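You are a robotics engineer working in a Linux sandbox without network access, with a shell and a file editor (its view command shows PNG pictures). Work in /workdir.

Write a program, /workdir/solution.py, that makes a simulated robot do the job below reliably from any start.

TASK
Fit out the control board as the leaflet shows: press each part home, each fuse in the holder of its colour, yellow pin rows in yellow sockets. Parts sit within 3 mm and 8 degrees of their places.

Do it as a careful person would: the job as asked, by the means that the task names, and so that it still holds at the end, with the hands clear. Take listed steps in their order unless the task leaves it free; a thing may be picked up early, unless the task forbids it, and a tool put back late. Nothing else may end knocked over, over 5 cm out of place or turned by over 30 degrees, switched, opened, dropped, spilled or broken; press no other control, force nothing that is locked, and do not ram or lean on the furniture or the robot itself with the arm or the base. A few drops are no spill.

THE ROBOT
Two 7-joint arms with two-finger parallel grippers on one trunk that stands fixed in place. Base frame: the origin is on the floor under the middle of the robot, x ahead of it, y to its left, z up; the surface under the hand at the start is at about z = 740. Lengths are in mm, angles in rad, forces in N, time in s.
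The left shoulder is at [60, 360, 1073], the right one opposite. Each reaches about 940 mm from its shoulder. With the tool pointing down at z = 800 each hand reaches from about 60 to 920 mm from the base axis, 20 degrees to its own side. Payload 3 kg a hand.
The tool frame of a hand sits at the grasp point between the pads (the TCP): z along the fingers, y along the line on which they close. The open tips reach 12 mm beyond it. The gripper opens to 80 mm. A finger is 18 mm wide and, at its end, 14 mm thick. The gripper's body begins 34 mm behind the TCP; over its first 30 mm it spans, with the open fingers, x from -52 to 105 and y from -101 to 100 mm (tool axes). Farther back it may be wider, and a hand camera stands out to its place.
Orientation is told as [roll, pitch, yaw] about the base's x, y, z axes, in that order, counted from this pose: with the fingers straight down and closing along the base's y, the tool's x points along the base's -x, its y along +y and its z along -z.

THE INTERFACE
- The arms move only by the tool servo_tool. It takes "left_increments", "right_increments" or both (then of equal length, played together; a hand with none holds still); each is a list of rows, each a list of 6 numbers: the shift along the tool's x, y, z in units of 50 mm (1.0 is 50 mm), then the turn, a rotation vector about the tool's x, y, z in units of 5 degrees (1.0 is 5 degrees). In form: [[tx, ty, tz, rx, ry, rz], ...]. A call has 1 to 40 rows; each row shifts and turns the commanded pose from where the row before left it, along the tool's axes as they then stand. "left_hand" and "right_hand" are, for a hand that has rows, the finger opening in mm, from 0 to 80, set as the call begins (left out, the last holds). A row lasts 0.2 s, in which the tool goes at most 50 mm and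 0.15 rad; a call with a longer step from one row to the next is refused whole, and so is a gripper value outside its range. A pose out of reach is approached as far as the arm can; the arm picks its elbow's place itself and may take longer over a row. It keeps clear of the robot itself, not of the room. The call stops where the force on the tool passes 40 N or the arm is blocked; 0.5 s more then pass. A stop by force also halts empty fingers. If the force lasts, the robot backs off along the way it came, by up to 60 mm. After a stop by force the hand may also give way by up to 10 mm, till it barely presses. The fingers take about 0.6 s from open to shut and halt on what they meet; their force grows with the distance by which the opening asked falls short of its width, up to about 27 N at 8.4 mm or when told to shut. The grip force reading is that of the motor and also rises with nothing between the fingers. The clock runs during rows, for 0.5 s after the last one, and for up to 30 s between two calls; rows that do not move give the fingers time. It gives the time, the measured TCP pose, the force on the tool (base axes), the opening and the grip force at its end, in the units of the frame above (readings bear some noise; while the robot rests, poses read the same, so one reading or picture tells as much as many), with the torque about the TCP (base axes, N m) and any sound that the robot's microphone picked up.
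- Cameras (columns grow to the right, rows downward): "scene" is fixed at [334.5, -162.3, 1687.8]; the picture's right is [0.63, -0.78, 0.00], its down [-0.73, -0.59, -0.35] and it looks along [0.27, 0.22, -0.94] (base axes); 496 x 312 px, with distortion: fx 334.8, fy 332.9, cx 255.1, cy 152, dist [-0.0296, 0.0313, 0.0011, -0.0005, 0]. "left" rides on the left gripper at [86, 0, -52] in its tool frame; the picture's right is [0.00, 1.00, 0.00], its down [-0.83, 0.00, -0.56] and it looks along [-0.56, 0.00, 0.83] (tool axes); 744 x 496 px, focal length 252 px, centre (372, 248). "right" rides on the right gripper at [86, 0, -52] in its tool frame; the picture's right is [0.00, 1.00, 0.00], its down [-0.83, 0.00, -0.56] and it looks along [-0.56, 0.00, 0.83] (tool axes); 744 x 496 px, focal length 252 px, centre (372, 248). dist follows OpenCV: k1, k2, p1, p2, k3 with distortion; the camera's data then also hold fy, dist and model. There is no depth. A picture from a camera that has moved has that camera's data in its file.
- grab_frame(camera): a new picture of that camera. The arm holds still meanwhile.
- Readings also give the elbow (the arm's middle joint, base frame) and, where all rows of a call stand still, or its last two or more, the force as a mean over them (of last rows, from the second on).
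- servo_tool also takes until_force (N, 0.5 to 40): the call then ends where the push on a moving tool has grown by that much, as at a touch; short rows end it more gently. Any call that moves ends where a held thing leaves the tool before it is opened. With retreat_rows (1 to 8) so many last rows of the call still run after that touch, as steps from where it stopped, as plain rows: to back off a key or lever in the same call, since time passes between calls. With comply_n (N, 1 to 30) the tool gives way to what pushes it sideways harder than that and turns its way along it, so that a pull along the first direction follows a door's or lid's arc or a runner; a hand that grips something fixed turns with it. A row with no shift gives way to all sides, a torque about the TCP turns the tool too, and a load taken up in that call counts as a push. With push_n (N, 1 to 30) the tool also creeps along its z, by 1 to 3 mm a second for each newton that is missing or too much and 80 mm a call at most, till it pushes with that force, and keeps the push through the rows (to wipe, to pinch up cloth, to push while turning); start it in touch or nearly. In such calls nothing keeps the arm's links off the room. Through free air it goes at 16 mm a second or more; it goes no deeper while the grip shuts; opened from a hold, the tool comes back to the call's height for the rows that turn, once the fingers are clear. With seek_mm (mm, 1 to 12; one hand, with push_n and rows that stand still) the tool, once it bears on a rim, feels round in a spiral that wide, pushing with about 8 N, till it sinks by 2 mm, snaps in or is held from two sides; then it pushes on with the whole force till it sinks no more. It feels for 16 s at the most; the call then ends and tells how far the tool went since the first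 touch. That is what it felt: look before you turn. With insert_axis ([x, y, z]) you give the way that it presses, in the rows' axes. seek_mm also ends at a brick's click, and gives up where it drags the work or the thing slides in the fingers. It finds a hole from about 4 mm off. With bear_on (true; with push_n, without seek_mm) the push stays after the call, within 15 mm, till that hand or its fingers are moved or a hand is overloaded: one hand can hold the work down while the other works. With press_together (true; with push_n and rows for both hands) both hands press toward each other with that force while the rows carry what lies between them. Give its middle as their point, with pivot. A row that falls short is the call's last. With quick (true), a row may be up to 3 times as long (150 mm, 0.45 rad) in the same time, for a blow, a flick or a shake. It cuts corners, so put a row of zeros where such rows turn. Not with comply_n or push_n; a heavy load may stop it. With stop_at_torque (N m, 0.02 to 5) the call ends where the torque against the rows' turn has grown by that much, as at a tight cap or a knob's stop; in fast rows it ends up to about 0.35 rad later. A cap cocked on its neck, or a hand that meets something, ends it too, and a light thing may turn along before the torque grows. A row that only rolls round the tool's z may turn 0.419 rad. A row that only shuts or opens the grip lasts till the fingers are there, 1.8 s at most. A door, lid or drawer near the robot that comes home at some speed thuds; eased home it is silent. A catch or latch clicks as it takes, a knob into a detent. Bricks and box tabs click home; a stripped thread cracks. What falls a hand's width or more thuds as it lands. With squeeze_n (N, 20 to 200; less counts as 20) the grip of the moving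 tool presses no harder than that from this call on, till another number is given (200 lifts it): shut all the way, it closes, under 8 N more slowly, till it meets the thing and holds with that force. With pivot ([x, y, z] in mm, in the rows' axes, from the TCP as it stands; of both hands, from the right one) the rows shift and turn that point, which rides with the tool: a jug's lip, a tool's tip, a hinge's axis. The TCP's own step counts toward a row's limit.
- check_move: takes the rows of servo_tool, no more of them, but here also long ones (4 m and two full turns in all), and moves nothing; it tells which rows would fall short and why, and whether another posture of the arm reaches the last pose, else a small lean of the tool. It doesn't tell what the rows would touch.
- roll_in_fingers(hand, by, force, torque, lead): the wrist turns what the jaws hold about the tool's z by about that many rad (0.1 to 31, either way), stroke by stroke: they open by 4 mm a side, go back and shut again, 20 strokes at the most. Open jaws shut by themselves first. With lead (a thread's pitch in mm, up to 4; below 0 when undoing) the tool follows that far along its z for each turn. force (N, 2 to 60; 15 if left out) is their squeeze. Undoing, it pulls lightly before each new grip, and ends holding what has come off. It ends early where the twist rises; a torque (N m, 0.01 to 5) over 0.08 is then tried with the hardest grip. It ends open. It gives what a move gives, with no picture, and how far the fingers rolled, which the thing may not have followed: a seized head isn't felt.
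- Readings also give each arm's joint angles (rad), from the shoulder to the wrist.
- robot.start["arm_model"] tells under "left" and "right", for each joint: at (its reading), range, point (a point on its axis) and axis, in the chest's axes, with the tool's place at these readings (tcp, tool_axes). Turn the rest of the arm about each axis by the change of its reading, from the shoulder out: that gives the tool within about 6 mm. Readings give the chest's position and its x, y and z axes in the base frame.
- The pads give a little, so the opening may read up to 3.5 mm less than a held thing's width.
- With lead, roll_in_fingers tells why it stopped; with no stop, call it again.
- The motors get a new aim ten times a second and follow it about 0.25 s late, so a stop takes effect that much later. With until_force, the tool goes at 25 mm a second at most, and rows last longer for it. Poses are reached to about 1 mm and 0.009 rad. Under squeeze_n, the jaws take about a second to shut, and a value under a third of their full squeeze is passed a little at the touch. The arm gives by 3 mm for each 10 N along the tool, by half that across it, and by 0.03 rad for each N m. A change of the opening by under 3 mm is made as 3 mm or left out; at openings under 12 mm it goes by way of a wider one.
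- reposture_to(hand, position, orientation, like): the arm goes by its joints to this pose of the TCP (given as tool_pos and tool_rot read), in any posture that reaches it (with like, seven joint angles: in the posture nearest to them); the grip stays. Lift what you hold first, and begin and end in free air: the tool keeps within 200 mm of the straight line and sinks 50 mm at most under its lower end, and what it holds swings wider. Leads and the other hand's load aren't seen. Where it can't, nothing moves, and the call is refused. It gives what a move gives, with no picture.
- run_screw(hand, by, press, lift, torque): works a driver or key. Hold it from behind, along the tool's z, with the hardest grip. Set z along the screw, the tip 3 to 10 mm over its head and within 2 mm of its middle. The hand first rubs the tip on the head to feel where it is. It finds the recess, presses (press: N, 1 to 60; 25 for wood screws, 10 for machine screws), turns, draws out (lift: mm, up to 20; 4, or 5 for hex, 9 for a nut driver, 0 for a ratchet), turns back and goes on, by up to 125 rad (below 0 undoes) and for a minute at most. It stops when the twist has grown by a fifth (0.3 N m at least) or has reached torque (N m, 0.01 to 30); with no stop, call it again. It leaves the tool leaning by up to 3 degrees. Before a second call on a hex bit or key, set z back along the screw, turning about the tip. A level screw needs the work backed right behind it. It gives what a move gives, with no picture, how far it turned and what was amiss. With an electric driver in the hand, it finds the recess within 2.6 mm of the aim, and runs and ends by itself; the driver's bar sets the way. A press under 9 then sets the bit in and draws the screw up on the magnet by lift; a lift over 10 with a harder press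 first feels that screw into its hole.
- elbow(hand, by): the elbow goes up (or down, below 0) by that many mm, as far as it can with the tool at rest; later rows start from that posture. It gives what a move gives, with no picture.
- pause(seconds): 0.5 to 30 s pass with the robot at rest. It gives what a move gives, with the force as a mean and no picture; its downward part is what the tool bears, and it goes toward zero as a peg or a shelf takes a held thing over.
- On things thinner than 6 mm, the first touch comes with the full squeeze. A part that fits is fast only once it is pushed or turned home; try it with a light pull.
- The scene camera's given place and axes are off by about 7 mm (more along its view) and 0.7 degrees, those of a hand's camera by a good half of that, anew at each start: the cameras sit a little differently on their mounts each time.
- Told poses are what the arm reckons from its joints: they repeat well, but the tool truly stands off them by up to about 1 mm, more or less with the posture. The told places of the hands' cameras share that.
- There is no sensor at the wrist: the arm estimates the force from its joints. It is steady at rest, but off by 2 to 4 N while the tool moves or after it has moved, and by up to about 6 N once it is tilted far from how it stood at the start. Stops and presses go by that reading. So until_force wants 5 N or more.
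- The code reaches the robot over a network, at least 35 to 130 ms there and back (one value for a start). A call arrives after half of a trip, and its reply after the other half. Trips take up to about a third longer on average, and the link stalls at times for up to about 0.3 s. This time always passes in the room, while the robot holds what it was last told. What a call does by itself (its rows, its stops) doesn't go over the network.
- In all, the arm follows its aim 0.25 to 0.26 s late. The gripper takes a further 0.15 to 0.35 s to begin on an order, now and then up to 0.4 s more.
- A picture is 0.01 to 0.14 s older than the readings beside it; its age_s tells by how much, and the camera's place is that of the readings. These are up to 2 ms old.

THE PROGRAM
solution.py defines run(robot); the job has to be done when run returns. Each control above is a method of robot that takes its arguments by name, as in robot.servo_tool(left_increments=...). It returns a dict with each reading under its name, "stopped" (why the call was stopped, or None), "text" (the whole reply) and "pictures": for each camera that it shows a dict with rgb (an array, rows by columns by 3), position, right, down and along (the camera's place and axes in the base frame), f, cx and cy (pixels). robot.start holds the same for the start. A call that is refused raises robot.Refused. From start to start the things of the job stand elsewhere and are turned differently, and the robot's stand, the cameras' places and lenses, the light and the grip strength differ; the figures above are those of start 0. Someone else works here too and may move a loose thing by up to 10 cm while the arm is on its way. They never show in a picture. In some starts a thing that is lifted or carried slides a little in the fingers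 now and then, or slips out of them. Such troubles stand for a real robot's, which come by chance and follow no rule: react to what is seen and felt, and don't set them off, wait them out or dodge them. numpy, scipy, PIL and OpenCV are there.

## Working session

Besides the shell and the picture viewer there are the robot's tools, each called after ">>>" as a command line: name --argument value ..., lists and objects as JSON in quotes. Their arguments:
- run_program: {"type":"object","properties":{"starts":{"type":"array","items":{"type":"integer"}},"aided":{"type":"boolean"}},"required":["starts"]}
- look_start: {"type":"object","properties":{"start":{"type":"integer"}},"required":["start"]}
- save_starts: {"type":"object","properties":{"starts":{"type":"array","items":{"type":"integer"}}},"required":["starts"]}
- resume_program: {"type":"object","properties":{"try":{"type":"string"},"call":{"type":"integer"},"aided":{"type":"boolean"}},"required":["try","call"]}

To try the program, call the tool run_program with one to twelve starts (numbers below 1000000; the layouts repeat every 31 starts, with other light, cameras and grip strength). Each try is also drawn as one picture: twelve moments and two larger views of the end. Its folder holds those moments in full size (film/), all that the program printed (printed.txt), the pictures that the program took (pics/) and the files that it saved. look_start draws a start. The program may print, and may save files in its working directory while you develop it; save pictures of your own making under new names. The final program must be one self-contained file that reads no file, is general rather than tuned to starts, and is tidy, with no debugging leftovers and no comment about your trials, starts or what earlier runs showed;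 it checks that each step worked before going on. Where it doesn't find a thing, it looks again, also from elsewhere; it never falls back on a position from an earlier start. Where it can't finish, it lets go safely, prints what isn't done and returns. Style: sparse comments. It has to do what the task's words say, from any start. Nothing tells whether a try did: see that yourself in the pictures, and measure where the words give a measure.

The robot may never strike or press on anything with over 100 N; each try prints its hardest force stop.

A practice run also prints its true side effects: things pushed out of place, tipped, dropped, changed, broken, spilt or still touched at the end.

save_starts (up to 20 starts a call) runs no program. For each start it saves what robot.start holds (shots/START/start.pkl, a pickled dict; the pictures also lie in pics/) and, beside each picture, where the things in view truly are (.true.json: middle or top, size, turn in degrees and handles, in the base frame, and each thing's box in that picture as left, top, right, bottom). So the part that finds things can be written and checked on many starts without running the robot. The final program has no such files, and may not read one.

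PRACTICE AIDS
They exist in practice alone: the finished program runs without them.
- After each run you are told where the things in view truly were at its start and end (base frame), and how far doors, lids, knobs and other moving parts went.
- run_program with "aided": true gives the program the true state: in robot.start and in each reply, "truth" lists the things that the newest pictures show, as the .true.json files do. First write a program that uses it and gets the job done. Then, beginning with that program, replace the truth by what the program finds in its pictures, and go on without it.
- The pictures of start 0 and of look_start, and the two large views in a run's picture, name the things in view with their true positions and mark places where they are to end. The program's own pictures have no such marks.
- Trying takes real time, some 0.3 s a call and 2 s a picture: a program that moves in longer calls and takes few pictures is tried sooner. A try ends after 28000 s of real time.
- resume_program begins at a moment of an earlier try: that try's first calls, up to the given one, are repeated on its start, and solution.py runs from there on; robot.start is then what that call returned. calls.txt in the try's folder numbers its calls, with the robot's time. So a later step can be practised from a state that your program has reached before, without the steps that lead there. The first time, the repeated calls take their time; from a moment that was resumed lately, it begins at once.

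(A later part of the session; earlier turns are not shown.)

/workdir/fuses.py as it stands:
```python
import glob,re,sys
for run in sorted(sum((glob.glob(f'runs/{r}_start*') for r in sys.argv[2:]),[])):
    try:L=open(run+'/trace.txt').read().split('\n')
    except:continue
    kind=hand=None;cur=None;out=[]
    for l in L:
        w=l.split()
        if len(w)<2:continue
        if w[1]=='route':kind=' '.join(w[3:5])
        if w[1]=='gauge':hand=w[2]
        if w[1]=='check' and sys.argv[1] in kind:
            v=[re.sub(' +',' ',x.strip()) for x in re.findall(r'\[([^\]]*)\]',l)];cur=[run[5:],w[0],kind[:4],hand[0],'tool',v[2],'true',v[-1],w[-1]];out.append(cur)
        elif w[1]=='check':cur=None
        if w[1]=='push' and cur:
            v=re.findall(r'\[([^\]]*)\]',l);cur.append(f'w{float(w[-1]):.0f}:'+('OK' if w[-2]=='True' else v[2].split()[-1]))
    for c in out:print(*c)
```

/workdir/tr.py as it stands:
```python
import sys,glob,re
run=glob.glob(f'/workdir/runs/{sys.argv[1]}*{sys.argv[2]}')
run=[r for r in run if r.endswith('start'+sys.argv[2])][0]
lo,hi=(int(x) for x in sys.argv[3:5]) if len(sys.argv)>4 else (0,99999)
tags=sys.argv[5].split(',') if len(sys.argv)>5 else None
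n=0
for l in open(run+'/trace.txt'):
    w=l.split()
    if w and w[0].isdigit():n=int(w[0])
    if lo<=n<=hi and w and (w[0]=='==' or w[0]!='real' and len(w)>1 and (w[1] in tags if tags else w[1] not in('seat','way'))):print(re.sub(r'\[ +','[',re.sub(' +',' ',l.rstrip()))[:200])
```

>>> run_program --starts '[23,30,18,12,13,28,29,15,8,19]' --aided true

```text
start 23: the program ran to its end; ended at 2125 s after 1243 calls; force stops 0; side effects: none; picture: runs/046_start23/film.png
truly, at the start (base frame, mm): stepper driver middle [696.0, -77.0, 761.0], turned 6.0 degrees; stepper driver middle [705.0, -43.0, 761.0], turned 82.0 degrees; stepper driver middle [584.0, 212.0, 750.0], turned -129.0 degrees; stepper driver middle [733.0, 153.0, 747.0], turned 92.0 degrees; radio module middle [737.0, 178.0, 747.0], turned -9.0 degrees; display module middle [714.0, 24.0, 761.0], turned 96.0 degrees; red blade fuse middle [732.0, -207.0, 742.0], turned 175.0 degrees; blue blade fuse middle [509.0, -138.0, 756.0], turned 173.0 degrees; heater relay middle [512.0, -348.0, 762.0], turned 24.0 degrees; terminal plug middle [585.0, -202.0, 760.0], turned -25.0 degrees; terminal plug middle [677.0, -265.0, 760.0], turned -126.0 degrees; terminal plug middle [643.0, -270.0, 760.0], turned -166.0 degrees; control board middle [605.0, -90.0, 765.0], turned -90.0 degrees; control kit board middle [605.0, -90.0, 753.0], turned -90.0 degrees; teal t-shirt middle [592.0, -583.0, 784.0], its own corners (two of the hem, then the upper outer ends) [[600.0, -677.0, 743.0], [573.0, -573.0, 742.0], [721.0, -664.0, 752.0], [533.0, -652.0, 741.0]], the middle of its top edge [625.0, -473.0, 745.0], 12% lying open; controller leaflet middle [875.0, -54.0, 873.0], turned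 -89.0 degrees
truly, at the end (base frame, mm): stepper driver middle [636.0, -87.0, 779.0], turned -90.0 degrees; stepper driver middle [636.0, -58.0, 779.0], turned -89.0 degrees; stepper driver middle [636.0, -29.0, 779.0], turned -90.0 degrees; stepper driver middle [636.0, -116.0, 779.0], turned -90.0 degrees; radio module middle [634.0, -149.0, 775.0], turned -90.0 degrees; display module middle [582.0, -143.0, 775.0], turned -90.0 degrees; red blade fuse middle [601.0, -68.0, 779.0], turned 90.0 degrees; blue blade fuse middle [601.0, -101.0, 779.0], turned 90.0 degrees; heater relay middle [601.0, -31.0, 785.0], turned -89.0 degrees; terminal plug middle [566.0, -27.0, 778.0], turned -90.0 degrees; terminal plug middle [566.0, -56.0, 778.0], turned -89.0 degrees; terminal plug middle [566.0, -85.0, 778.0], turned -89.0 degrees; teal t-shirt middle [592.0, -583.0, 784.0], its own corners (two of the hem, then the upper outer ends) [[600.0, -677.0, 743.0], [573.0, -573.0, 742.0], [721.0, -664.0, 752.0], [533.0, -652.0, 741.0]], the middle of its top edge [625.0, -473.0, 745.0], 12% lying open; control board middle [604.0, -89.0, 765.0], turned -90.0 degrees; control kit board middle [604.0, -90.0, 753.0], turned -90.0 degrees
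the driver has to be found anew at [732. 153. 748.]
the driver has to be found anew at [733. 151. 748.]
the driver has to be found anew at [733. 150. 748.]
the driver has to be found anew at [733. 151. 748.]
the driver has to be found anew at [733. 151. 748.]
the driver has to be found anew at [733. 151. 748.]
the driver has to be found anew at [736. 148. 748.]
the driver has to be found anew at [740. 160. 748.]
the plug slipped out at [ 637. -270.  800.]
the plug slipped out at [430. -54. 855.]
undone []

start 30: the program ran to its end; ended at 1964 s after 1117 calls; force stops 2, the hardest at 40 N; side effects: none; picture: runs/046_start30/film.png
truly, at the start (base frame, mm): stepper driver middle [753.0, 240.0, 761.0], turned 113.0 degrees; stepper driver middle [677.0, 216.0, 761.0], turned -46.0 degrees; stepper driver middle [791.0, 8.0, 747.0], turned -115.0 degrees; stepper driver middle [753.0, 100.0, 761.0], turned -7.0 degrees; radio module middle [800.0, -127.0, 747.0], turned -1.0 degrees; display module middle [759.0, -32.0, 761.0], turned -102.0 degrees; red blade fuse middle [686.0, -113.0, 756.0], turned -173.0 degrees; blue blade fuse middle [705.0, -271.0, 742.0], turned 73.0 degrees; heater relay middle [542.0, -312.0, 748.0], turned 69.0 degrees; terminal plug middle [759.0, -193.0, 760.0], turned 47.0 degrees; terminal plug middle [569.0, -93.0, 760.0], turned -56.0 degrees; terminal plug middle [654.0, -206.0, 760.0], turned 20.0 degrees; control board middle [655.0, 10.0, 765.0], turned -90.0 degrees; control kit board middle [655.0, 10.0, 753.0], turned -90.0 degrees; teal t-shirt middle [642.0, -483.0, 784.0], its own corners (two of the hem, then the upper outer ends) [[650.0, -577.0, 743.0], [623.0, -473.0, 742.0], [771.0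, -564.0, 752.0], [583.0, -552.0, 741.0]], the middle of its top edge [675.0, -373.0, 745.0], 12% lying open; controller leaflet middle [916.0, 10.0, 873.0], turned -92.0 degrees
truly, at the end (base frame, mm): stepper driver middle [686.0, 70.0, 779.0], turned -90.0 degrees; stepper driver middle [686.0, 12.0, 779.0], turned -90.0 degrees; stepper driver middle [686.0, -17.0, 779.0], turned -90.0 degrees; stepper driver middle [686.0, 41.0, 779.0], turned -90.0 degrees; radio module middle [684.0, -50.0, 775.0], turned -90.0 degrees; display module middle [632.0, -44.0, 776.0], turned -90.0 degrees; red blade fuse middle [651.0, 31.0, 779.0], turned 90.0 degrees; blue blade fuse middle [651.0, -2.0, 779.0], turned 90.0 degrees; heater relay middle [651.0, 68.0, 785.0], turned -90.0 degrees; terminal plug middle [616.0, 72.0, 778.0], turned -89.0 degrees; terminal plug middle [616.0, 14.0, 778.0], turned -90.0 degrees; terminal plug middle [616.0, 43.0, 778.0], turned -90.0 degrees; teal t-shirt middle [642.0, -483.0, 784.0], its own corners (two of the hem, then the upper outer ends) [[650.0, -577.0, 743.0], [623.0, -473.0, 742.0], [771.0, -564.0, 752.0], [583.0, -552.0, 741.0]], the middle of its top edge [675.0, -373.0, 745.0], 12% lying open
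the driver has to be found anew at [793.  -4. 748.]
the driver has to be found anew at [790. -14. 748.]
the driver has to be found anew at [783. -29. 748.]
the driver has to be found anew at [781. -33. 748.]
the other hand cannot take the part
undone []

start 18: the program ran to its end; ended at 2049 s after 1122 calls; force stops 1, the hardest at 40 N; side effects: none; picture: runs/046_start18/film.png
truly, at the start (base frame, mm): stepper driver middle [730.0, 20.0, 750.0], turned -2.0 degrees; stepper driver middle [715.0, 142.0, 758.0], turned 0.0 degrees; stepper driver middle [613.0, 214.0, 761.0], turned 27.0 degrees; stepper driver middle [618.0, -109.0, 761.0], turned 100.0 degrees; radio module middle [638.0, 150.0, 761.0], turned -177.0 degrees; display module middle [739.0, 207.0, 747.0], turned 81.0 degrees; red blade fuse middle [687.0, -88.0, 756.0], turned 97.0 degrees; blue blade fuse middle [562.0, -151.0, 756.0], turned -12.0 degrees; heater relay middle [485.0, -229.0, 755.0], turned 134.0 degrees; terminal plug middle [529.0, 208.0, 760.0], turned -143.0 degrees; terminal plug middle [567.0, -237.0, 760.0], turned 65.0 degrees; terminal plug middle [518.0, 58.0, 760.0], turned 12.0 degrees; control board middle [605.0, 10.0, 765.0], turned -90.0 degrees; teal t-shirt middle [592.0, -483.0, 784.0], its own corners (two of the hem, then the upper outer ends) [[600.0, -577.0, 743.0], [573.0, -473.0, 742.0], [721.0, -564.0, 752.0], [533.0, -552.0, 741.0]], the middle of its top edge [625.0, -373.0, 745.0], 12% lying open; control kit board middle [605.0, 10.0, 753.0], turned -90.0 degrees; controller leaflet middle [855.0, 74.0, 873.0], turned -89.0 degrees
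truly, at the end (base frame, mm): stepper driver middle [637.0, -17.0, 779.0], turned -90.0 degrees; stepper driver middle [636.0, 41.0, 779.0], turned -90.0 degrees; stepper driver middle [637.0, 12.0, 779.0], turned -90.0 degrees; stepper driver middle [636.0, 70.0, 779.0], turned -89.0 degrees; radio module middle [635.0, -50.0, 775.0], turned -90.0 degrees; display module middle [583.0, -44.0, 776.0], turned -90.0 degrees; red blade fuse middle [601.0, 30.0, 779.0], turned 90.0 degrees; blue blade fuse middle [602.0, -2.0, 779.0], turned -90.0 degrees; heater relay middle [601.0, 68.0, 785.0], turned -91.0 degrees; terminal plug middle [566.0, 42.0, 778.0], turned -90.0 degrees; terminal plug middle [566.0, 71.0, 778.0], turned -90.0 degrees; terminal plug middle [566.0, 13.0, 778.0], turned -90.0 degrees; teal t-shirt middle [592.0, -483.0, 784.0], its own corners (two of the hem, then the upper outer ends) [[600.0, -577.0, 743.0], [573.0, -473.0, 742.0], [721.0, -564.0, 752.0], [533.0, -552.0, 741.0]], the middle of its top edge [625.0, -373.0, 745.0], 12% lying open; control board middle [605.0, 10.0, 765.0], turned -90.0 degrees; control kit board middle [605.0, 10.0, 753.0], turned -90.0 degrees
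the driver has to be found anew at [730.  20. 749.]
the other hand cannot take the part
undone []

start 12: the program ran to its end; ended at 2359 s after 1205 calls; force stops 0; side effects: none; picture: runs/046_start12/film.png
truly, at the start (base frame, mm): stepper driver middle [857.0, 184.0, 747.0], turned -169.0 degrees; stepper driver middle [709.0, 277.0, 761.0], turned -1.0 degrees; stepper driver middle [868.0, 111.0, 747.0], turned 54.0 degrees; stepper driver middle [782.0, 168.0, 761.0], turned -45.0 degrees; radio module middle [802.0, 67.0, 761.0], turned 14.0 degrees; display module middle [824.0, 297.0, 748.0], turned -24.0 degrees; red blade fuse middle [802.0, -136.0, 756.0], turned 33.0 degrees; blue blade fuse middle [628.0, -256.0, 756.0], turned -179.0 degrees; heater relay middle [693.0, -307.0, 748.0], turned 69.0 degrees; terminal plug middle [664.0, 174.0, 760.0], turned -89.0 degrees; terminal plug middle [758.0, -164.0, 760.0], turned 17.0 degrees; terminal plug middle [563.0, 85.0, 748.0], turned 160.0 degrees; control board middle [705.0, 10.0, 765.0], turned -90.0 degrees; control kit board middle [705.0, 10.0, 753.0], turned -90.0 degrees; teal t-shirt middle [692.0, -483.0, 784.0], its own corners (two of the hem, then the upper outer ends) [[701.0, -577.0, 743.0], [673.0, -473.0, 742.0], [821.0, -564.0, 752.0], [633.0, -552.0, 741.0]], the middle of its top edge [725.0, -373.0, 745.0], 12% lying open
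truly, at the end (base frame, mm): stepper driver middle [736.0, 13.0, 779.0], turned -90.0 degrees; stepper driver middle [736.0, 71.0, 779.0], turned -90.0 degrees; stepper driver middle [736.0, -16.0, 779.0], turned -90.0 degrees; stepper driver middle [736.0, 42.0, 779.0], turned -90.0 degrees; radio module middle [734.0, -49.0, 775.0], turned -90.0 degrees; display module middle [682.0, -43.0, 776.0], turned -90.0 degrees; red blade fuse middle [701.0, 32.0, 779.0], turned 90.0 degrees; blue blade fuse middle [701.0, -1.0, 779.0], turned 90.0 degrees; heater relay middle [701.0, 69.0, 785.0], turned -89.0 degrees; terminal plug middle [666.0, 15.0, 778.0], turned -90.0 degrees; terminal plug middle [666.0, 44.0, 778.0], turned -89.0 degrees; terminal plug middle [666.0, 73.0, 778.0], turned -90.0 degrees; teal t-shirt middle [692.0, -483.0, 784.0], its own corners (two of the hem, then the upper outer ends) [[701.0, -577.0, 743.0], [673.0, -473.0, 742.0], [821.0, -564.0, 752.0], [633.0, -552.0, 741.0]], the middle of its top edge [725.0, -373.0, 745.0], 12% lying open
the driver has to be found anew at [783. 167. 761.]
the driver has to be found anew at [872. 124. 747.]
the radio has to be found anew at [801.  67. 760.]
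the blue fuse has to be found anew at [ 630. -256.  756.]
undone []

start 13: the program ran to its end; ended at 2039 s after 1205 calls; force stops 0; side effects: none; picture: runs/046_start13/film.png
truly, at the start (base frame, mm): stepper driver middle [735.0, 145.0, 747.0], turned 85.0 degrees; stepper driver middle [758.0, 69.0, 750.0], turned -13.0 degrees; stepper driver middle [627.0, 212.0, 761.0], turned -93.0 degrees; stepper driver middle [756.0, 175.0, 747.0], turned -54.0 degrees; radio module middle [742.0, 226.0, 747.0], turned -2.0 degrees; display module middle [600.0, 95.0, 765.0], turned -90.0 degrees; red blade fuse middle [727.0, 0.0, 742.0], turned 71.0 degrees; blue blade fuse middle [503.0, -188.0, 756.0], turned 73.0 degrees; heater relay middle [594.0, -160.0, 762.0], turned -79.0 degrees; terminal plug middle [509.0, -4.0, 760.0], turned -21.0 degrees; terminal plug middle [693.0, -308.0, 760.0], turned -99.0 degrees; terminal plug middle [576.0, -208.0, 760.0], turned 38.0 degrees; control board middle [605.0, -40.0, 765.0], turned -90.0 degrees; control kit board middle [605.0, -40.0, 753.0], turned -90.0 degrees; controller leaflet middle [900.0, -53.0, 873.0], turned -87.0 degrees; teal t-shirt middle [592.0, -533.0, 784.0], its own corners (two of the hem, then the upper outer ends) [[600.0, -627.0, 743.0], [573.0, -523.0, 742.0], [721.0, -614.0, 752.0], [533.0, -602.0, 741.0]], the middle of its top edge [625.0, -423.0, 745.0], 12% lying open
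truly, at the end (base frame, mm): stepper driver middle [636.0, -38.0, 779.0], turned -90.0 degrees; stepper driver middle [636.0, -67.0, 779.0], turned -90.0 degrees; stepper driver middle [636.0, 20.0, 779.0], turned -90.0 degrees; stepper driver middle [636.0, -9.0, 779.0], turned -90.0 degrees; radio module middle [634.0, -100.0, 775.0], turned -90.0 degrees; display module middle [582.0, -94.0, 776.0], turned -90.0 degrees; red blade fuse middle [601.0, -19.0, 779.0], turned 90.0 degrees; blue blade fuse middle [601.0, -52.0, 779.0], turned -90.0 degrees; heater relay middle [601.0, 18.0, 785.0], turned -90.0 degrees; terminal plug middle [566.0, 22.0, 778.0], turned -90.0 degrees; terminal plug middle [566.0, -7.0, 778.0], turned -90.0 degrees; terminal plug middle [566.0, -36.0, 778.0], turned -90.0 degrees; teal t-shirt middle [592.0, -533.0, 784.0], its own corners (two of the hem, then the upper outer ends) [[600.0, -627.0, 743.0], [573.0, -523.0, 742.0], [721.0, -614.0, 752.0], [533.0, -602.0, 741.0]], the middle of its top edge [625.0, -423.0, 745.0], 12% lying open; control board middle [604.0, -40.0, 765.0], turned -90.0 degrees; control kit board middle [605.0, -40.0, 753.0], turned -90.0 degrees
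the driver has to be found anew at [626. 211. 761.]
the driver has to be found anew at [734. 144. 747.]
the driver has to be found anew at [756.  -4. 750.]
the driver slipped out at [606.  76. 805.]
the relay has to be found anew at [ 592. -161.  762.]
the display slipped out at [428. -62. 859.]
undone []

start 28: the program ran to its end; ended at 2065 s after 1106 calls; force stops 1, the hardest at 52 N; side effects: none; picture: runs/046_start28/film.png
truly, at the start (base frame, mm): stepper driver middle [732.0, 33.0, 751.0], turned 21.0 degrees; stepper driver middle [617.0, 259.0, 761.0], turned 169.0 degrees; stepper driver middle [709.0, 383.0, 747.0], turned 154.0 degrees; stepper driver middle [731.0, 1.0, 747.0], turned 96.0 degrees; radio module middle [756.0, 331.0, 747.0], turned -133.0 degrees; display module middle [596.0, 328.0, 754.0], turned 94.0 degrees; red blade fuse middle [705.0, 105.0, 756.0], turned -150.0 degrees; blue blade fuse middle [599.0, -144.0, 756.0], turned -70.0 degrees; heater relay middle [459.0, -113.0, 756.0], turned -91.0 degrees; terminal plug middle [568.0, -176.0, 760.0], turned 73.0 degrees; terminal plug middle [647.0, -138.0, 760.0], turned -117.0 degrees; terminal plug middle [514.0, 99.0, 760.0], turned -159.0 degrees; teal t-shirt middle [592.0, -433.0, 784.0], its own corners (two of the hem, then the upper outer ends) [[601.0, -527.0, 743.0], [573.0, -423.0, 742.0], [721.0, -514.0, 752.0], [533.0, -502.0, 741.0]], the middle of its top edge [625.0, -323.0, 745.0], 12% lying open; control board middle [605.0, 60.0, 765.0], turned -90.0 degrees; control kit board middle [605.0, 60.0, 753.0], turned -90.0 degrees; controller leaflet middle [878.0, 30.0, 873.0], turned -85.0 degrees
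truly, at the end (base frame, mm): stepper driver middle [636.0, 120.0, 779.0], turned -90.0 degrees; stepper driver middle [636.0, 91.0, 779.0], turned -90.0 degrees; stepper driver middle [636.0, 62.0, 779.0], turned -90.0 degrees; stepper driver middle [636.0, 33.0, 779.0], turned -90.0 degrees; radio module middle [634.0, 0.0, 775.0], turned -90.0 degrees; display module middle [582.0, 6.0, 776.0], turned -90.0 degrees; red blade fuse middle [601.0, 82.0, 779.0], turned 90.0 degrees; blue blade fuse middle [601.0, 48.0, 779.0], turned 90.0 degrees; heater relay middle [601.0, 118.0, 785.0], turned -90.0 degrees; terminal plug middle [566.0, 122.0, 778.0], turned -90.0 degrees; terminal plug middle [566.0, 65.0, 778.0], turned -90.0 degrees; terminal plug middle [566.0, 94.0, 778.0], turned -90.0 degrees; teal t-shirt middle [592.0, -433.0, 784.0], its own corners (two of the hem, then the upper outer ends) [[601.0, -527.0, 743.0], [573.0, -423.0, 742.0], [721.0, -514.0, 752.0], [533.0, -502.0, 741.0]], the middle of its top edge [625.0, -323.0, 745.0], 12% lying open; control board middle [604.0, 60.0, 765.0], turned -90.0 degrees; control kit board middle [604.0, 60.0, 753.0], turned -90.0 degrees
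the driver slipped out at [436.  75. 896.]
the driver slipped out at [425.  63. 858.]
the driver has to be found anew at [733.   2. 748.]
undone []

start 29: the program ran to its end; ended at 1720 s after 1002 calls; force stops 0; side effects: none; picture: runs/046_start29/film.png
truly, at the start (base frame, mm): stepper driver middle [721.0, 267.0, 750.0], turned -46.0 degrees; stepper driver middle [746.0, 10.0, 747.0], turned 69.0 degrees; stepper driver middle [732.0, 198.0, 751.0], turned -4.0 degrees; stepper driver middle [641.0, 108.0, 761.0], turned -77.0 degrees; radio module middle [652.0, 288.0, 747.0], turned -86.0 degrees; display module middle [608.0, 228.0, 754.0], turned -89.0 degrees; red blade fuse middle [707.0, 68.0, 756.0], turned 15.0 degrees; blue blade fuse middle [506.0, -241.0, 756.0], turned 179.0 degrees; heater relay middle [738.0, -280.0, 751.0], turned 8.0 degrees; terminal plug middle [536.0, -327.0, 748.0], turned 139.0 degrees; terminal plug middle [487.0, -350.0, 746.0], turned 156.0 degrees; terminal plug middle [648.0, -330.0, 746.0], turned 87.0 degrees; control board middle [605.0, -40.0, 765.0], turned -90.0 degrees; control kit board middle [605.0, -40.0, 753.0], turned -90.0 degrees; controller leaflet middle [880.0, 14.0, 873.0], turned -84.0 degrees; teal t-shirt middle [592.0, -533.0, 784.0], its own corners (two of the hem, then the upper outer ends) [[600.0, -627.0, 743.0], [573.0, -523.0, 742.0], [721.0, -614.0, 752.0], [533.0, -602.0, 741.0]], the middle of its top edge [625.0, -423.0, 745.0], 12% lying open
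truly, at the end (base frame, mm): stepper driver middle [637.0, -9.0, 779.0], turned -90.0 degrees; stepper driver middle [637.0, -67.0, 779.0], turned -90.0 degrees; stepper driver middle [637.0, 20.0, 779.0], turned -90.0 degrees; stepper driver middle [637.0, -38.0, 779.0], turned -90.0 degrees; radio module middle [635.0, -100.0, 775.0], turned -90.0 degrees; display module middle [583.0, -94.0, 776.0], turned -90.0 degrees; red blade fuse middle [602.0, -18.0, 779.0], turned 90.0 degrees; blue blade fuse middle [602.0, -52.0, 779.0], turned 90.0 degrees; heater relay middle [602.0, 18.0, 785.0], turned -90.0 degrees; terminal plug middle [567.0, -36.0, 778.0], turned -90.0 degrees; terminal plug middle [567.0, 23.0, 778.0], turned -90.0 degrees; terminal plug middle [567.0, -6.0, 778.0], turned -91.0 degrees; teal t-shirt middle [592.0, -533.0, 784.0], its own corners (two of the hem, then the upper outer ends) [[600.0, -627.0, 743.0], [573.0, -523.0, 742.0], [721.0, -614.0, 752.0], [533.0, -602.0, 741.0]], the middle of its top edge [625.0, -423.0, 745.0], 12% lying open; control board middle [605.0, -40.0, 765.0], turned -90.0 degrees; control kit board middle [605.0, -40.0, 753.0], turned -90.0 degrees
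the driver has to be found anew at [746.   9. 748.]
undone []

start 15: the program ran to its end; ended at 1916 s after 1076 calls; force stops 0; side effects: none; picture: runs/046_start15/film.png
truly, at the start (base frame, mm): stepper driver middle [736.0, 264.0, 761.0], turned 178.0 degrees; stepper driver middle [737.0, -102.0, 761.0], turned 180.0 degrees; stepper driver middle [801.0, 132.0, 747.0], turned -74.0 degrees; stepper driver middle [734.0, -149.0, 761.0], turned -118.0 degrees; radio module middle [794.0, 55.0, 747.0], turned 13.0 degrees; display module middle [670.0, 267.0, 761.0], turned 158.0 degrees; red blade fuse middle [798.0, -89.0, 742.0], turned 57.0 degrees; blue blade fuse middle [634.0, -145.0, 756.0], turned -162.0 degrees; heater relay middle [797.0, -259.0, 751.0], turned -178.0 degrees; terminal plug middle [535.0, -300.0, 746.0], turned -25.0 degrees; terminal plug middle [589.0, -140.0, 760.0], turned 101.0 degrees; terminal plug middle [553.0, -168.0, 760.0], turned 155.0 degrees; control board middle [655.0, 10.0, 765.0], turned -90.0 degrees; control kit board middle [655.0, 10.0, 753.0], turned -90.0 degrees; teal t-shirt middle [642.0, -483.0, 784.0], its own corners (two of the hem, then the upper outer ends) [[650.0, -577.0, 743.0], [623.0, -473.0, 742.0], [771.0, -564.0, 752.0], [583.0, -552.0, 741.0]], the middle of its top edge [675.0, -373.0, 745.0], 12% lying open; controller leaflet middle [938.0, -64.0, 873.0], turned -87.0 degrees
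truly, at the end (base frame, mm): stepper driver middle [687.0, 41.0, 779.0], turned -90.0 degrees; stepper driver middle [686.0, 70.0, 779.0], turned -90.0 degrees; stepper driver middle [687.0, 12.0, 779.0], turned -90.0 degrees; stepper driver middle [687.0, -17.0, 779.0], turned -90.0 degrees; radio module middle [684.0, -50.0, 775.0], turned -90.0 degrees; display module middle [632.0, -44.0, 776.0], turned -90.0 degrees; red blade fuse middle [652.0, 31.0, 779.0], turned 90.0 degrees; blue blade fuse middle [652.0, -2.0, 779.0], turned 90.0 degrees; heater relay middle [652.0, 68.0, 785.0], turned -89.0 degrees; terminal plug middle [616.0, 14.0, 778.0], turned -90.0 degrees; terminal plug middle [616.0, 43.0, 778.0], turned -90.0 degrees; terminal plug middle [617.0, 72.0, 778.0], turned -90.0 degrees; teal t-shirt middle [642.0, -483.0, 784.0], its own corners (two of the hem, then the upper outer ends) [[650.0, -577.0, 743.0], [623.0, -473.0, 742.0], [771.0, -564.0, 752.0], [583.0, -552.0, 741.0]], the middle of its top edge [675.0, -373.0, 745.0], 12% lying open
the driver has to be found anew at [ 736. -102.  761.]
the driver has to be found anew at [735. 264. 761.]
the driver has to be found anew at [ 734. -148.  761.]
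the radio has to be found anew at [794.  55. 747.]
the other hand cannot take the part
undone []

start 8: the program ran to its end; ended at 1942 s after 1133 calls; force stops 0; side effects: none; picture: runs/046_start8/film.png
truly, at the start (base frame, mm): stepper driver middle [682.0, 214.0, 747.0], turned 164.0 degrees; stepper driver middle [646.0, 195.0, 750.0], turned 66.0 degrees; stepper driver middle [662.0, 116.0, 761.0], turned 50.0 degrees; stepper driver middle [744.0, 107.0, 751.0], turned 38.0 degrees; radio module middle [707.0, -68.0, 761.0], turned -33.0 degrees; display module middle [738.0, 13.0, 747.0], turned -14.0 degrees; red blade fuse middle [689.0, -242.0, 756.0], turned 47.0 degrees; blue blade fuse middle [669.0, -348.0, 756.0], turned -172.0 degrees; heater relay middle [509.0, -314.0, 762.0], turned 117.0 degrees; terminal plug middle [579.0, -316.0, 760.0], turned 52.0 degrees; terminal plug middle [499.0, -209.0, 760.0], turned -26.0 degrees; terminal plug middle [673.0, -389.0, 746.0], turned 102.0 degrees; teal t-shirt middle [592.0, -583.0, 784.0], its own corners (two of the hem, then the upper outer ends) [[600.0, -677.0, 743.0], [573.0, -573.0, 742.0], [721.0, -664.0, 752.0], [533.0, -652.0, 741.0]], the middle of its top edge [625.0, -473.0, 745.0], 12% lying open; control board middle [605.0, -90.0, 765.0], turned -90.0 degrees; control kit board middle [605.0, -90.0, 753.0], turned -90.0 degrees; controller leaflet middle [857.0, -41.0, 873.0], turned -89.0 degrees
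truly, at the end (base frame, mm): stepper driver middle [638.0, -56.0, 779.0], turned -89.0 degrees; stepper driver middle [638.0, -85.0, 779.0], turned -89.0 degrees; stepper driver middle [638.0, -114.0, 779.0], turned -89.0 degrees; stepper driver middle [637.0, -27.0, 779.0], turned -89.0 degrees; radio module middle [636.0, -147.0, 775.0], turned -89.0 degrees; display module middle [584.0, -142.0, 776.0], turned -89.0 degrees; red blade fuse middle [603.0, -67.0, 779.0], turned 91.0 degrees; blue blade fuse middle [603.0, -100.0, 779.0], turned 91.0 degrees; heater relay middle [602.0, -30.0, 785.0], turned -89.0 degrees; terminal plug middle [567.0, -55.0, 778.0], turned -89.0 degrees; terminal plug middle [567.0, -26.0, 778.0], turned -89.0 degrees; terminal plug middle [568.0, -84.0, 778.0], turned -89.0 degrees; teal t-shirt middle [592.0, -583.0, 784.0], its own corners (two of the hem, then the upper outer ends) [[600.0, -677.0, 743.0], [573.0, -573.0, 742.0], [721.0, -664.0, 752.0], [533.0, -652.0, 741.0]], the middle of its top edge [625.0, -473.0, 745.0], 12% lying open; control board middle [606.0, -88.0, 765.0], turned -89.0 degrees; control kit board middle [606.0, -88.0, 753.0], turned -89.0 degrees
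the part does not go in
the part does not go in
undone []

start 19: the program ran to its end; ended at 1997 s after 1191 calls; force stops 0; side effects: none; picture: runs/046_start19/film.png
truly, at the start (base frame, mm): stepper driver middle [742.0, 164.0, 747.0], turned -76.0 degrees; stepper driver middle [738.0, 289.0, 747.0], turned 98.0 degrees; stepper driver middle [690.0, 182.0, 761.0], turned -146.0 degrees; stepper driver middle [701.0, 5.0, 761.0], turned -88.0 degrees; radio module middle [667.0, 138.0, 764.0], turned -90.0 degrees; display module middle [706.0, 128.0, 761.0], turned -94.0 degrees; red blade fuse middle [716.0, 79.0, 756.0], turned -69.0 degrees; blue blade fuse middle [706.0, -175.0, 756.0], turned -15.0 degrees; heater relay middle [617.0, -241.0, 762.0], turned 10.0 degrees; terminal plug middle [568.0, -314.0, 746.0], turned 72.0 degrees; terminal plug middle [449.0, -90.0, 746.0], turned -139.0 degrees; terminal plug middle [594.0, -129.0, 760.0], turned -139.0 degrees; teal t-shirt middle [592.0, -483.0, 784.0], its own corners (two of the hem, then the upper outer ends) [[600.0, -577.0, 743.0], [573.0, -473.0, 742.0], [721.0, -564.0, 752.0], [533.0, -552.0, 741.0]], the middle of its top edge [625.0, -373.0, 745.0], 12% lying open; control board middle [605.0, 10.0, 765.0], turned -90.0 degrees; control kit board middle [605.0, 10.0, 753.0], turned -90.0 degrees
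truly, at the end (base frame, mm): stepper driver middle [635.0, -17.0, 779.0], turned -90.0 degrees; stepper driver middle [636.0, 70.0, 779.0], turned -90.0 degrees; stepper driver middle [635.0, 12.0, 779.0], turned -90.0 degrees; stepper driver middle [636.0, 41.0, 779.0], turned -90.0 degrees; radio module middle [633.0, -50.0, 775.0], turned -90.0 degrees; display module middle [581.0, -44.0, 775.0], turned -90.0 degrees; red blade fuse middle [601.0, 32.0, 779.0], turned 90.0 degrees; blue blade fuse middle [600.0, -1.0, 779.0], turned 90.0 degrees; heater relay middle [601.0, 68.0, 785.0], turned -90.0 degrees; terminal plug middle [565.0, 15.0, 778.0], turned -90.0 degrees; terminal plug middle [566.0, 73.0, 778.0], turned -90.0 degrees; terminal plug middle [566.0, 43.0, 778.0], turned -90.0 degrees; teal t-shirt middle [592.0, -483.0, 784.0], its own corners (two of the hem, then the upper outer ends) [[600.0, -577.0, 743.0], [573.0, -473.0, 742.0], [721.0, -564.0, 752.0], [533.0, -552.0, 741.0]], the middle of its top edge [625.0, -373.0, 745.0], 12% lying open; control board middle [604.0, 10.0, 765.0], turned -90.0 degrees; control kit board middle [604.0, 10.0, 753.0], turned -90.0 degrees
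the driver slipped out at [478. -56. 838.]
the driver has to be found anew at [741. 164. 747.]
the blue fuse slipped out at [463. -57. 818.]
the blue fuse slipped out at [487. -54. 840.]
the display slipped out at [629. 151. 788.]
the plug slipped out at [450. -58. 826.]
undone []
```

```bash
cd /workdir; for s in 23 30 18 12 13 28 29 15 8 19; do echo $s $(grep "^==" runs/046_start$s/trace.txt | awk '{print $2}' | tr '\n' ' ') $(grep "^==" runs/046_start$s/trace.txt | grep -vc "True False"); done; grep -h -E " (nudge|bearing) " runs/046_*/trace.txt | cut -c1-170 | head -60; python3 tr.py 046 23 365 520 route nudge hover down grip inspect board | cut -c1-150
```

```text
23 0 1 2 3 4 5 6 7 8 9 10 11 0
30 0 1 2 3 4 5 6 7 8 9 10 11 0
18 0 1 2 3 4 5 6 7 8 9 10 11 0
12 0 1 2 3 4 5 6 7 8 9 10 11 0
13 0 1 2 3 4 5 6 7 8 9 10 11 0
28 0 1 2 3 4 5 6 7 8 9 10 11 0
29 0 1 2 3 4 5 6 7 8 9 10 11 0
15 0 1 2 3 4 5 6 7 8 9 10 11 0
8 0 1 2 3 4 5 6 7 8 9 10 11 0
19 0 1 2 3 4 5 6 7 8 9 10 11 0
510 bearing [-0.83  0.33 -1.29] [0.4 1.5 1.6]
511 nudge False 13.21 left [-0.11 -0.01  0.22  0.29 24.78  0.63] [-0.   -0.    0.    0.   24.53  0.  ] [-2.1  0.1 -1.9]
414 bearing [ 0.53  0.64 -3.97] [-2.1  2.   3.5]
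415 nudge True 3.97 left [-0.17 -0.31 60.02  0.45 -0.85  4.27] [ 0.  0. 60.  0.  0.  0.] [-1.8  0.   4.7]
525 bearing [-0.17  0.72 -4.89] [-3.   1.   1.9]
526 nudge True 3.83 right [ -0.2    0.25 -59.62  -0.68   0.88   4.59] [ -0.   0. -60.  -0.   0.   0.] [-1.1  1.5  1.1]
444 bearing [-0.36  0.33 -3.2 ] [ 0.  -0.3  3.8]
445 nudge True 6.67 left [ -0.1    0.06 -60.02  -0.11  -0.71   3.6 ] [ -0.   0. -60.   0.  -0.   0.] [-0.9 -1.2  4.6]
439 bearing [-0.02 -0.69 -4.03] [ 0.7 -1.   3.4]
440 nudge True 3.68 left [  0.01  -0.35 -60.11  -0.01  -0.36   4.63] [ -0.  -0. -60.   0.   0.   0.] [-1.2 -0.6  7.3]
465 bearing [-0.04  0.32 -4.41] [-2.2  2.6  3. ]
466 nudge True 4.12 left [  0.04  -0.16 -60.08  -0.9    0.77   4.91] [ -0.   0. -60.   0.   0.   0.] [1.4 2.1 4.4]
575 bearing [-0.01  0.15 -4.31] [-1.4  1.   4.1]
576 nudge True 3.3 left [  0.32  -0.31 -40.08  -0.27   0.71   5.11] [ -0.   0. -40.  -0.   0.   0.] [-0.2  0.   4.6]
612 bearing [ 0.43 -0.46 -2.83] [ 0.1 -0.2  0.2]
613 nudge False 0.24 left [ 0.4  -0.11 -0.   -1.26 24.12  2.73] [ 0.    0.    0.    0.   24.53  0.  ] [-0.1 -0.8 -0.2]
559 bearing [ 0.03  0.34 -4.14] [-1.1  0.6  3.4]
560 nudge True 5.82 right [  0.28   0.12 -59.79  -6.24   0.53   4.94] [ -0.     0.   -60.    -5.91   1.04   0.  ] [-1.9 -1.6  4. ]
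390 bearing [ 0.55 -0.15 -3.25] [-2.7  2.7  4.1]
391 nudge True 4.54 left [-0.17  0.13 39.88 -1.57 -0.2   4.05] [ 0. -0. 40.  0.  0.  0.] [-0.7  1.1  3.8]
420 bearing [ 1.72  0.16 -2.01] [2.2 3.2 1.4]
421 nudge False 3.95 left [-0.05 -0.32  0.4   0.05  5.25  2.58] [ 0.    0.   -0.    0.   24.53  0.  ] [0.8 3.4 0.5]
472 bearing [ 0.78 -0.03 -2.01] [-1.7  3.   2.7]
473 nudge False 3.87 left [ 0.06  0.02 -0.1   0.21 23.63  2.44] [ 0.    0.   -0.    0.   24.53  0.  ] [0.1 4.2 3. ]
495 bearing [ 1.28 -0.16 -1.91] [ 0.7  2.2 -0.2]
496 nudge False 11.49 left [ 0.16  0.25 -0.08 -0.71 24.56  1.79] [ 0.    0.    0.    0.   24.53  0.  ] [0.4 2.2 0.2]
514 bearing [ 0.14  0.35 -4.17] [ 0.  -3.5  4.4]
515 nudge True 8.48 right [ 0.04 -0.11 39.91 -5.29 -0.78  4.47] [ 0.    0.   40.   -5.91 -1.04  0.  ] [ 0.9 -0.8  4.5]
== 2 driver True False [([0.0, -0.1, -0.3], -90.0, 0)] ck 431
431 route 3 radio 47.06 left [737. 179. 747.] 0.0 False
479 route 3 driver 27.33 left [733. 151. 748.] 106.08 True
502 route 3 driver 38.12 left [733. 150. 748.] 106.08 True
```

```bash
cd /workdir && grep -B4 -A3 '!!' runs/046_start28/trace.txt | cut -c1-190 | tail -32; echo; grep -h '!!' runs/046_start{30,18}/trace.txt | cut -c1-200; python3 fuses.py fuse 046 | cut -c1-130; grep -B14 "does not go in" runs/046_start8/trace.txt | cut -c1-170 | head -50
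```

```text
267 grip 19.3 20.32 44.0 False
276 gauge left [ 0.47  0.2  -0.03] [ 0.57  1.04 -0.01] 1.72 1000.0 | true [ 0.2 -0.1 -0.5] 0.4
283 spot [ 0.05 -0.01 -0.09] grasp [ 0.    0.   21.86] [ 0.  0. -1.] 8.8 5.0 7.96 | true [ 0.3  0.4 -0.1] 0.8
286 taken [-0.12  0.01  0.38 -0.42 -0.1  -0.56] 7.6 [ 5.3 -2.  -4.4] [-1.9  1.7  1.4]
291 !! reposture_to stopped (right hand): the held thing left the tool; the commanded pose is now the measured one ['heard: thud']
291 TROUBLE the driver slipped out at [436.  75. 896.]
295 board [ 0.07  0.03  0.04  0.32  0.14 -0.2 ] [0.77]
311 inspect [464.   1. 746.] driver 1.31 1000.0 | true [-0.4 -0.6 -0.6] -1.6
--
381 grip 19.3 20.32 44.1 False
390 gauge left [0.14 0.18 0.1 ] [-0.12 -1.3  -0.44] 0.66 1000.0 | true [ 0.3 -1.  -0.1] -0.9
398 spot [-0.21 -0.11 -0.02] grasp [ 0.    0.   22.86] [ 0.  0. -1.] 13.86 5.0 8.28 | true [ 0.  -0.6 -0.4] 0.6
401 taken [-0.13  0.08  0.17 -0.07 -0.1  -0.14] 12.7 [ 2.8 -0.5 -3.7] [ 0.9 -0.4 -0.3]
406 !! reposture_to stopped (right hand): the held thing left the tool; the commanded pose is now the measured one ['heard: thud']
406 TROUBLE the driver slipped out at [425.  63. 858.]
410 board [ 0.14  0.17  0.09 -0.06 -0.38  0.12] [0.79]
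426 inspect [298. -56. 746.] driver 1.45 1000.0 | true [ 0.5  0.  -0.4] -1.1
--
608 gauge right [0.09 0.3  0.1 ] [ 0.3   0.24 -0.  ] 1.4 1000.0 | true [ 0.5 -1.1  0.2] 0.1
615 check [ 0. -0.  0.] [ 0. -0.  0.] -1.0 [ 1.86  0.38 21.48] | true [ 0.6 -0.7 -0.7] 0.6
615 board [ 0.02 -0.18  0.05  0.33 -0.19  0.35] [0.4]
615 seat
623 !! servo_tool stopped in row 6 (right hand): the force on the tool passed its limit at 52 N (the readings are from after the stop); the commanded pose is now the measured one ['heard: sn
623 push (0, 0) [-0.46  0.1   8.26] [-0.21  0.68  6.07] [-0.19 -0.69  0.18] [ 1.3  0.3 -1.1] True 12.7
629 before | true [ 0.   0.6 -0.2] -0.0
629 board [ 0.04 -0.09  0.04 -0.41 -0.38  0.07] [0.31]

046_start12 752 red  l tool -0.56 0.62 21.69 true -0.9 -1.1 -0.7 0.7 w18:OK
046_start12 837 blue l tool 2.93 0.01 21.37 true -0.1 -0.9 0.9 0.1 w4:OK
046_start13 740 red  l tool 1.18 0.07 21.81 true -0.2 0.3 -0.5 0.7 w4:OK
046_start13 798 blue l tool -8.18 0.09 22.33 true 0.1 -0.3 -0.9 1.7 w4:1.48
046_start15 655 red  l tool -0.18 3.69 19.07 true 0.5 -0.1 -0. 3.4 w18:OK
046_start15 739 blue l tool 1.27 0.24 21.61 true -0.5 -0.1 0.1 0.5 w4:OK
046_start18 668 red  l tool 1.37 0.25 20.98 true -0.1 -0.1 -0.7 1.2 w4:OK
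046_start18 726 blue r tool -0.26 0.07 22.01 true -1.1 -0.7 1.1 1.9 w4:OK
046_start19 607 red  r tool -1.08 -0.36 20.99 true -0.6 0.2 -0.7 0.6 w4:OK
046_start19 764 blue l tool 0.92 -0.37 20.54 true -0.2 0.1 1.3 0.8 w4:OK
046_start23 802 red  l tool 0.23 -0.18 20.91 true -0.3 -0.2 -0.3 1.1 w18:OK
046_start23 861 blue l tool 0.65 0.3 22.19 true -0. -0.6 0.5 0.3 w4:OK
046_start28 724 red  r tool -0.32 -0.06 20.96 true -0. -0.1 -0.1 -0.2 w4:OK
046_start28 788 blue l tool -7.83 0.59 22.1 true 0.7 0.2 0.5 0.9 w4:1.23
046_start29 576 red  r tool 0.59 -0.03 21.67 true 0.9 -0.1 0.1 0.4 w4:OK
046_start29 633 blue l tool 0.01 -0.49 20.91 true -0.6 -0.2 -0.7 0.3 w4:OK
046_start30 731 red  r tool 0.33 -0.02 21.06 true -0. 0.2 1. 0.8 w4:OK
046_start30 821 blue l tool 1.48 0.35 20.78 true -0. -0.3 -0.4 1.4 w4:OK
046_start8 524 red  l tool 0.29 -0.12 22.09 true 0.5 0.4 -1.2 1.6 w4:OK
046_start8 591 blue l tool -0.67 0.31 21.41 true 0.5 0.8 0.4 0.6
046_start8 602 blue l tool -0.65 0.44 21.31 true 0.8 1. 0.4 0.7
046_start8 613 blue l tool -0.61 0.48 21.38 true 0.5 1. 0.5 1.7
046_start8 685 blue r tool -2.17 -0.34 21.95 true -0.8 0.2 -0.2 1.7 w4:OK
573 spot [ 2.33  0.05 -1.92] grasp [-0.   0.  21.8] [ 0. -0. -1.] 4.6 5.0 8.13 | true [ 1.3 -0.3  0.2] -0.9
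576 taken [ 0.24  0.04 -0.07 -0.22 -0.39  0.01] 3.8 [-1.9  0.3  2.2] [ 1.7 -0.3  0.7]
586 gauge left [ 0.18  0.03 -0.37] [ 0.88 -0.8   0.01] 0.52 1000.0 | true [0.9 0.1 0.1] -0.3
591 check [0.86 0.15 1.04] [-0.34  0.02 -0.01] -1.0 [-0.67  0.31 21.41] | true [0.5 0.8 0.4] 0.6
591 board [-0.14  0.19  0.13 -0.07 -0.21  0.36] [0.74]
591 seat
597 gauge left [ 0.09  0.03 -0.1 ] [0.31 0.33 0.01] 0.47 1000.0 | true [ 0.7 -0.1 -0. ] -0.6
602 check [0.87 0.19 1.1 ] [-0.17  0.16 -0.  ] -1.0 [-0.65  0.44 21.31] | true [0.8 1.  0.4] 0.7
602 board [-0.12  0.25  0.11  0.06 -0.03  0.36] [0.74]
602 seat
608 gauge left [-0.18 -0.03  0.07] [ 0.22 -0.44 -0.01] 0.48 996.9 | true [0.7 0.1 0.1] -0.5
613 check [0.9 0.2 1.1] [-0.19  0.11  0.  ] -1.0 [-0.61  0.48 21.38] | true [0.5 1.  0.5] 1.7
613 board [-0.07  0.26 -0.03 -0.09  0.01  0.39] [0.73]
613 seat
613 TROUBLE the part does not go in
--
981 down [-0.33 -0.12  0.04  0.    0.03  1.74] 2.5 [ 0.9 -0.8  0.9]
982 grip 14.1 14.78 43.4 False
992 gauge right [-0.31  0.12  0.05] [0.04 2.9  1.36] 0.6 1000.0 | true [-0.6 -0.7 -0.2] -0.8
1001 spot [-0.16 -0.23 -0.09] grasp [ 2.   -0.05 24.24] [ 0.  0. -1.] 11.5 5.0 12.76 | true [-1.5  1.1 -1.5] -1.2
1004 taken [ 0.16 -0.1  -0.13 -0.09  0.42 -0.37] 0.0 [-0.6  3.6  1. ] [ 0.2 -1.1  1.6]
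1014 gauge right [ 0.1   0.07 -0.06] [-0.02  0.29 -0.26] 0.55 1000.0 | true [-0.1 -0.8  0.3] -1.4
1024 spot [-0.51 -0.25  0.16] grasp [ 2.   -0.05 24.24] [ 0.  0. -1.] 11.5 5.0 12.8 | true [-1.   1.2 -1.5] -0.9
1027 taken [-0.06  0.25 -0.18  0.34 -0.38 -0.05] 0.0 [0.4 1.5 0.3] [-0.9 -1.1  1.7]
1038 gauge right [-0.17 -0.17  0.18] [ 0.04 -0.76  0.63] 0.69 1000.0 | true [-0.5 -0.7  0.8] -2.0
1048 spot [-0.25 -0.09 -0.33] grasp [ 2.   -0.05 24.24] [ 0.  0. -1.] 11.5 5.0 12.83 | true [-0.9  1.1 -1.1] -1.4
1051 taken [ 0.22 -0.15  0.04 -0.29 -0.36 -0.57] 0.0 [0.4 2.7 1.1] [-0.5  1.   2.1]
1061 gauge right [-0.03 -0.15  0.06] [ 0.02 -0.03  0.49] 0.74 1000.0 | true [-0.4 -0.5  0.7] -2.4
1071 spot [-0.45  0.03 -0.24] grasp [ 2.   -0.05 24.24] [ 0.  0. -1.] 11.5 5.0 12.97 | true [-1.6  1.  -1.1] -1.7
1074 taken [-0.15 -0.12 -0.05  0.3  -0.53  0.58] 10.6 [2.3 1.7 2.1] [-0.9 -0.1  0.5]
1076 TROUBLE the part does not go in
```

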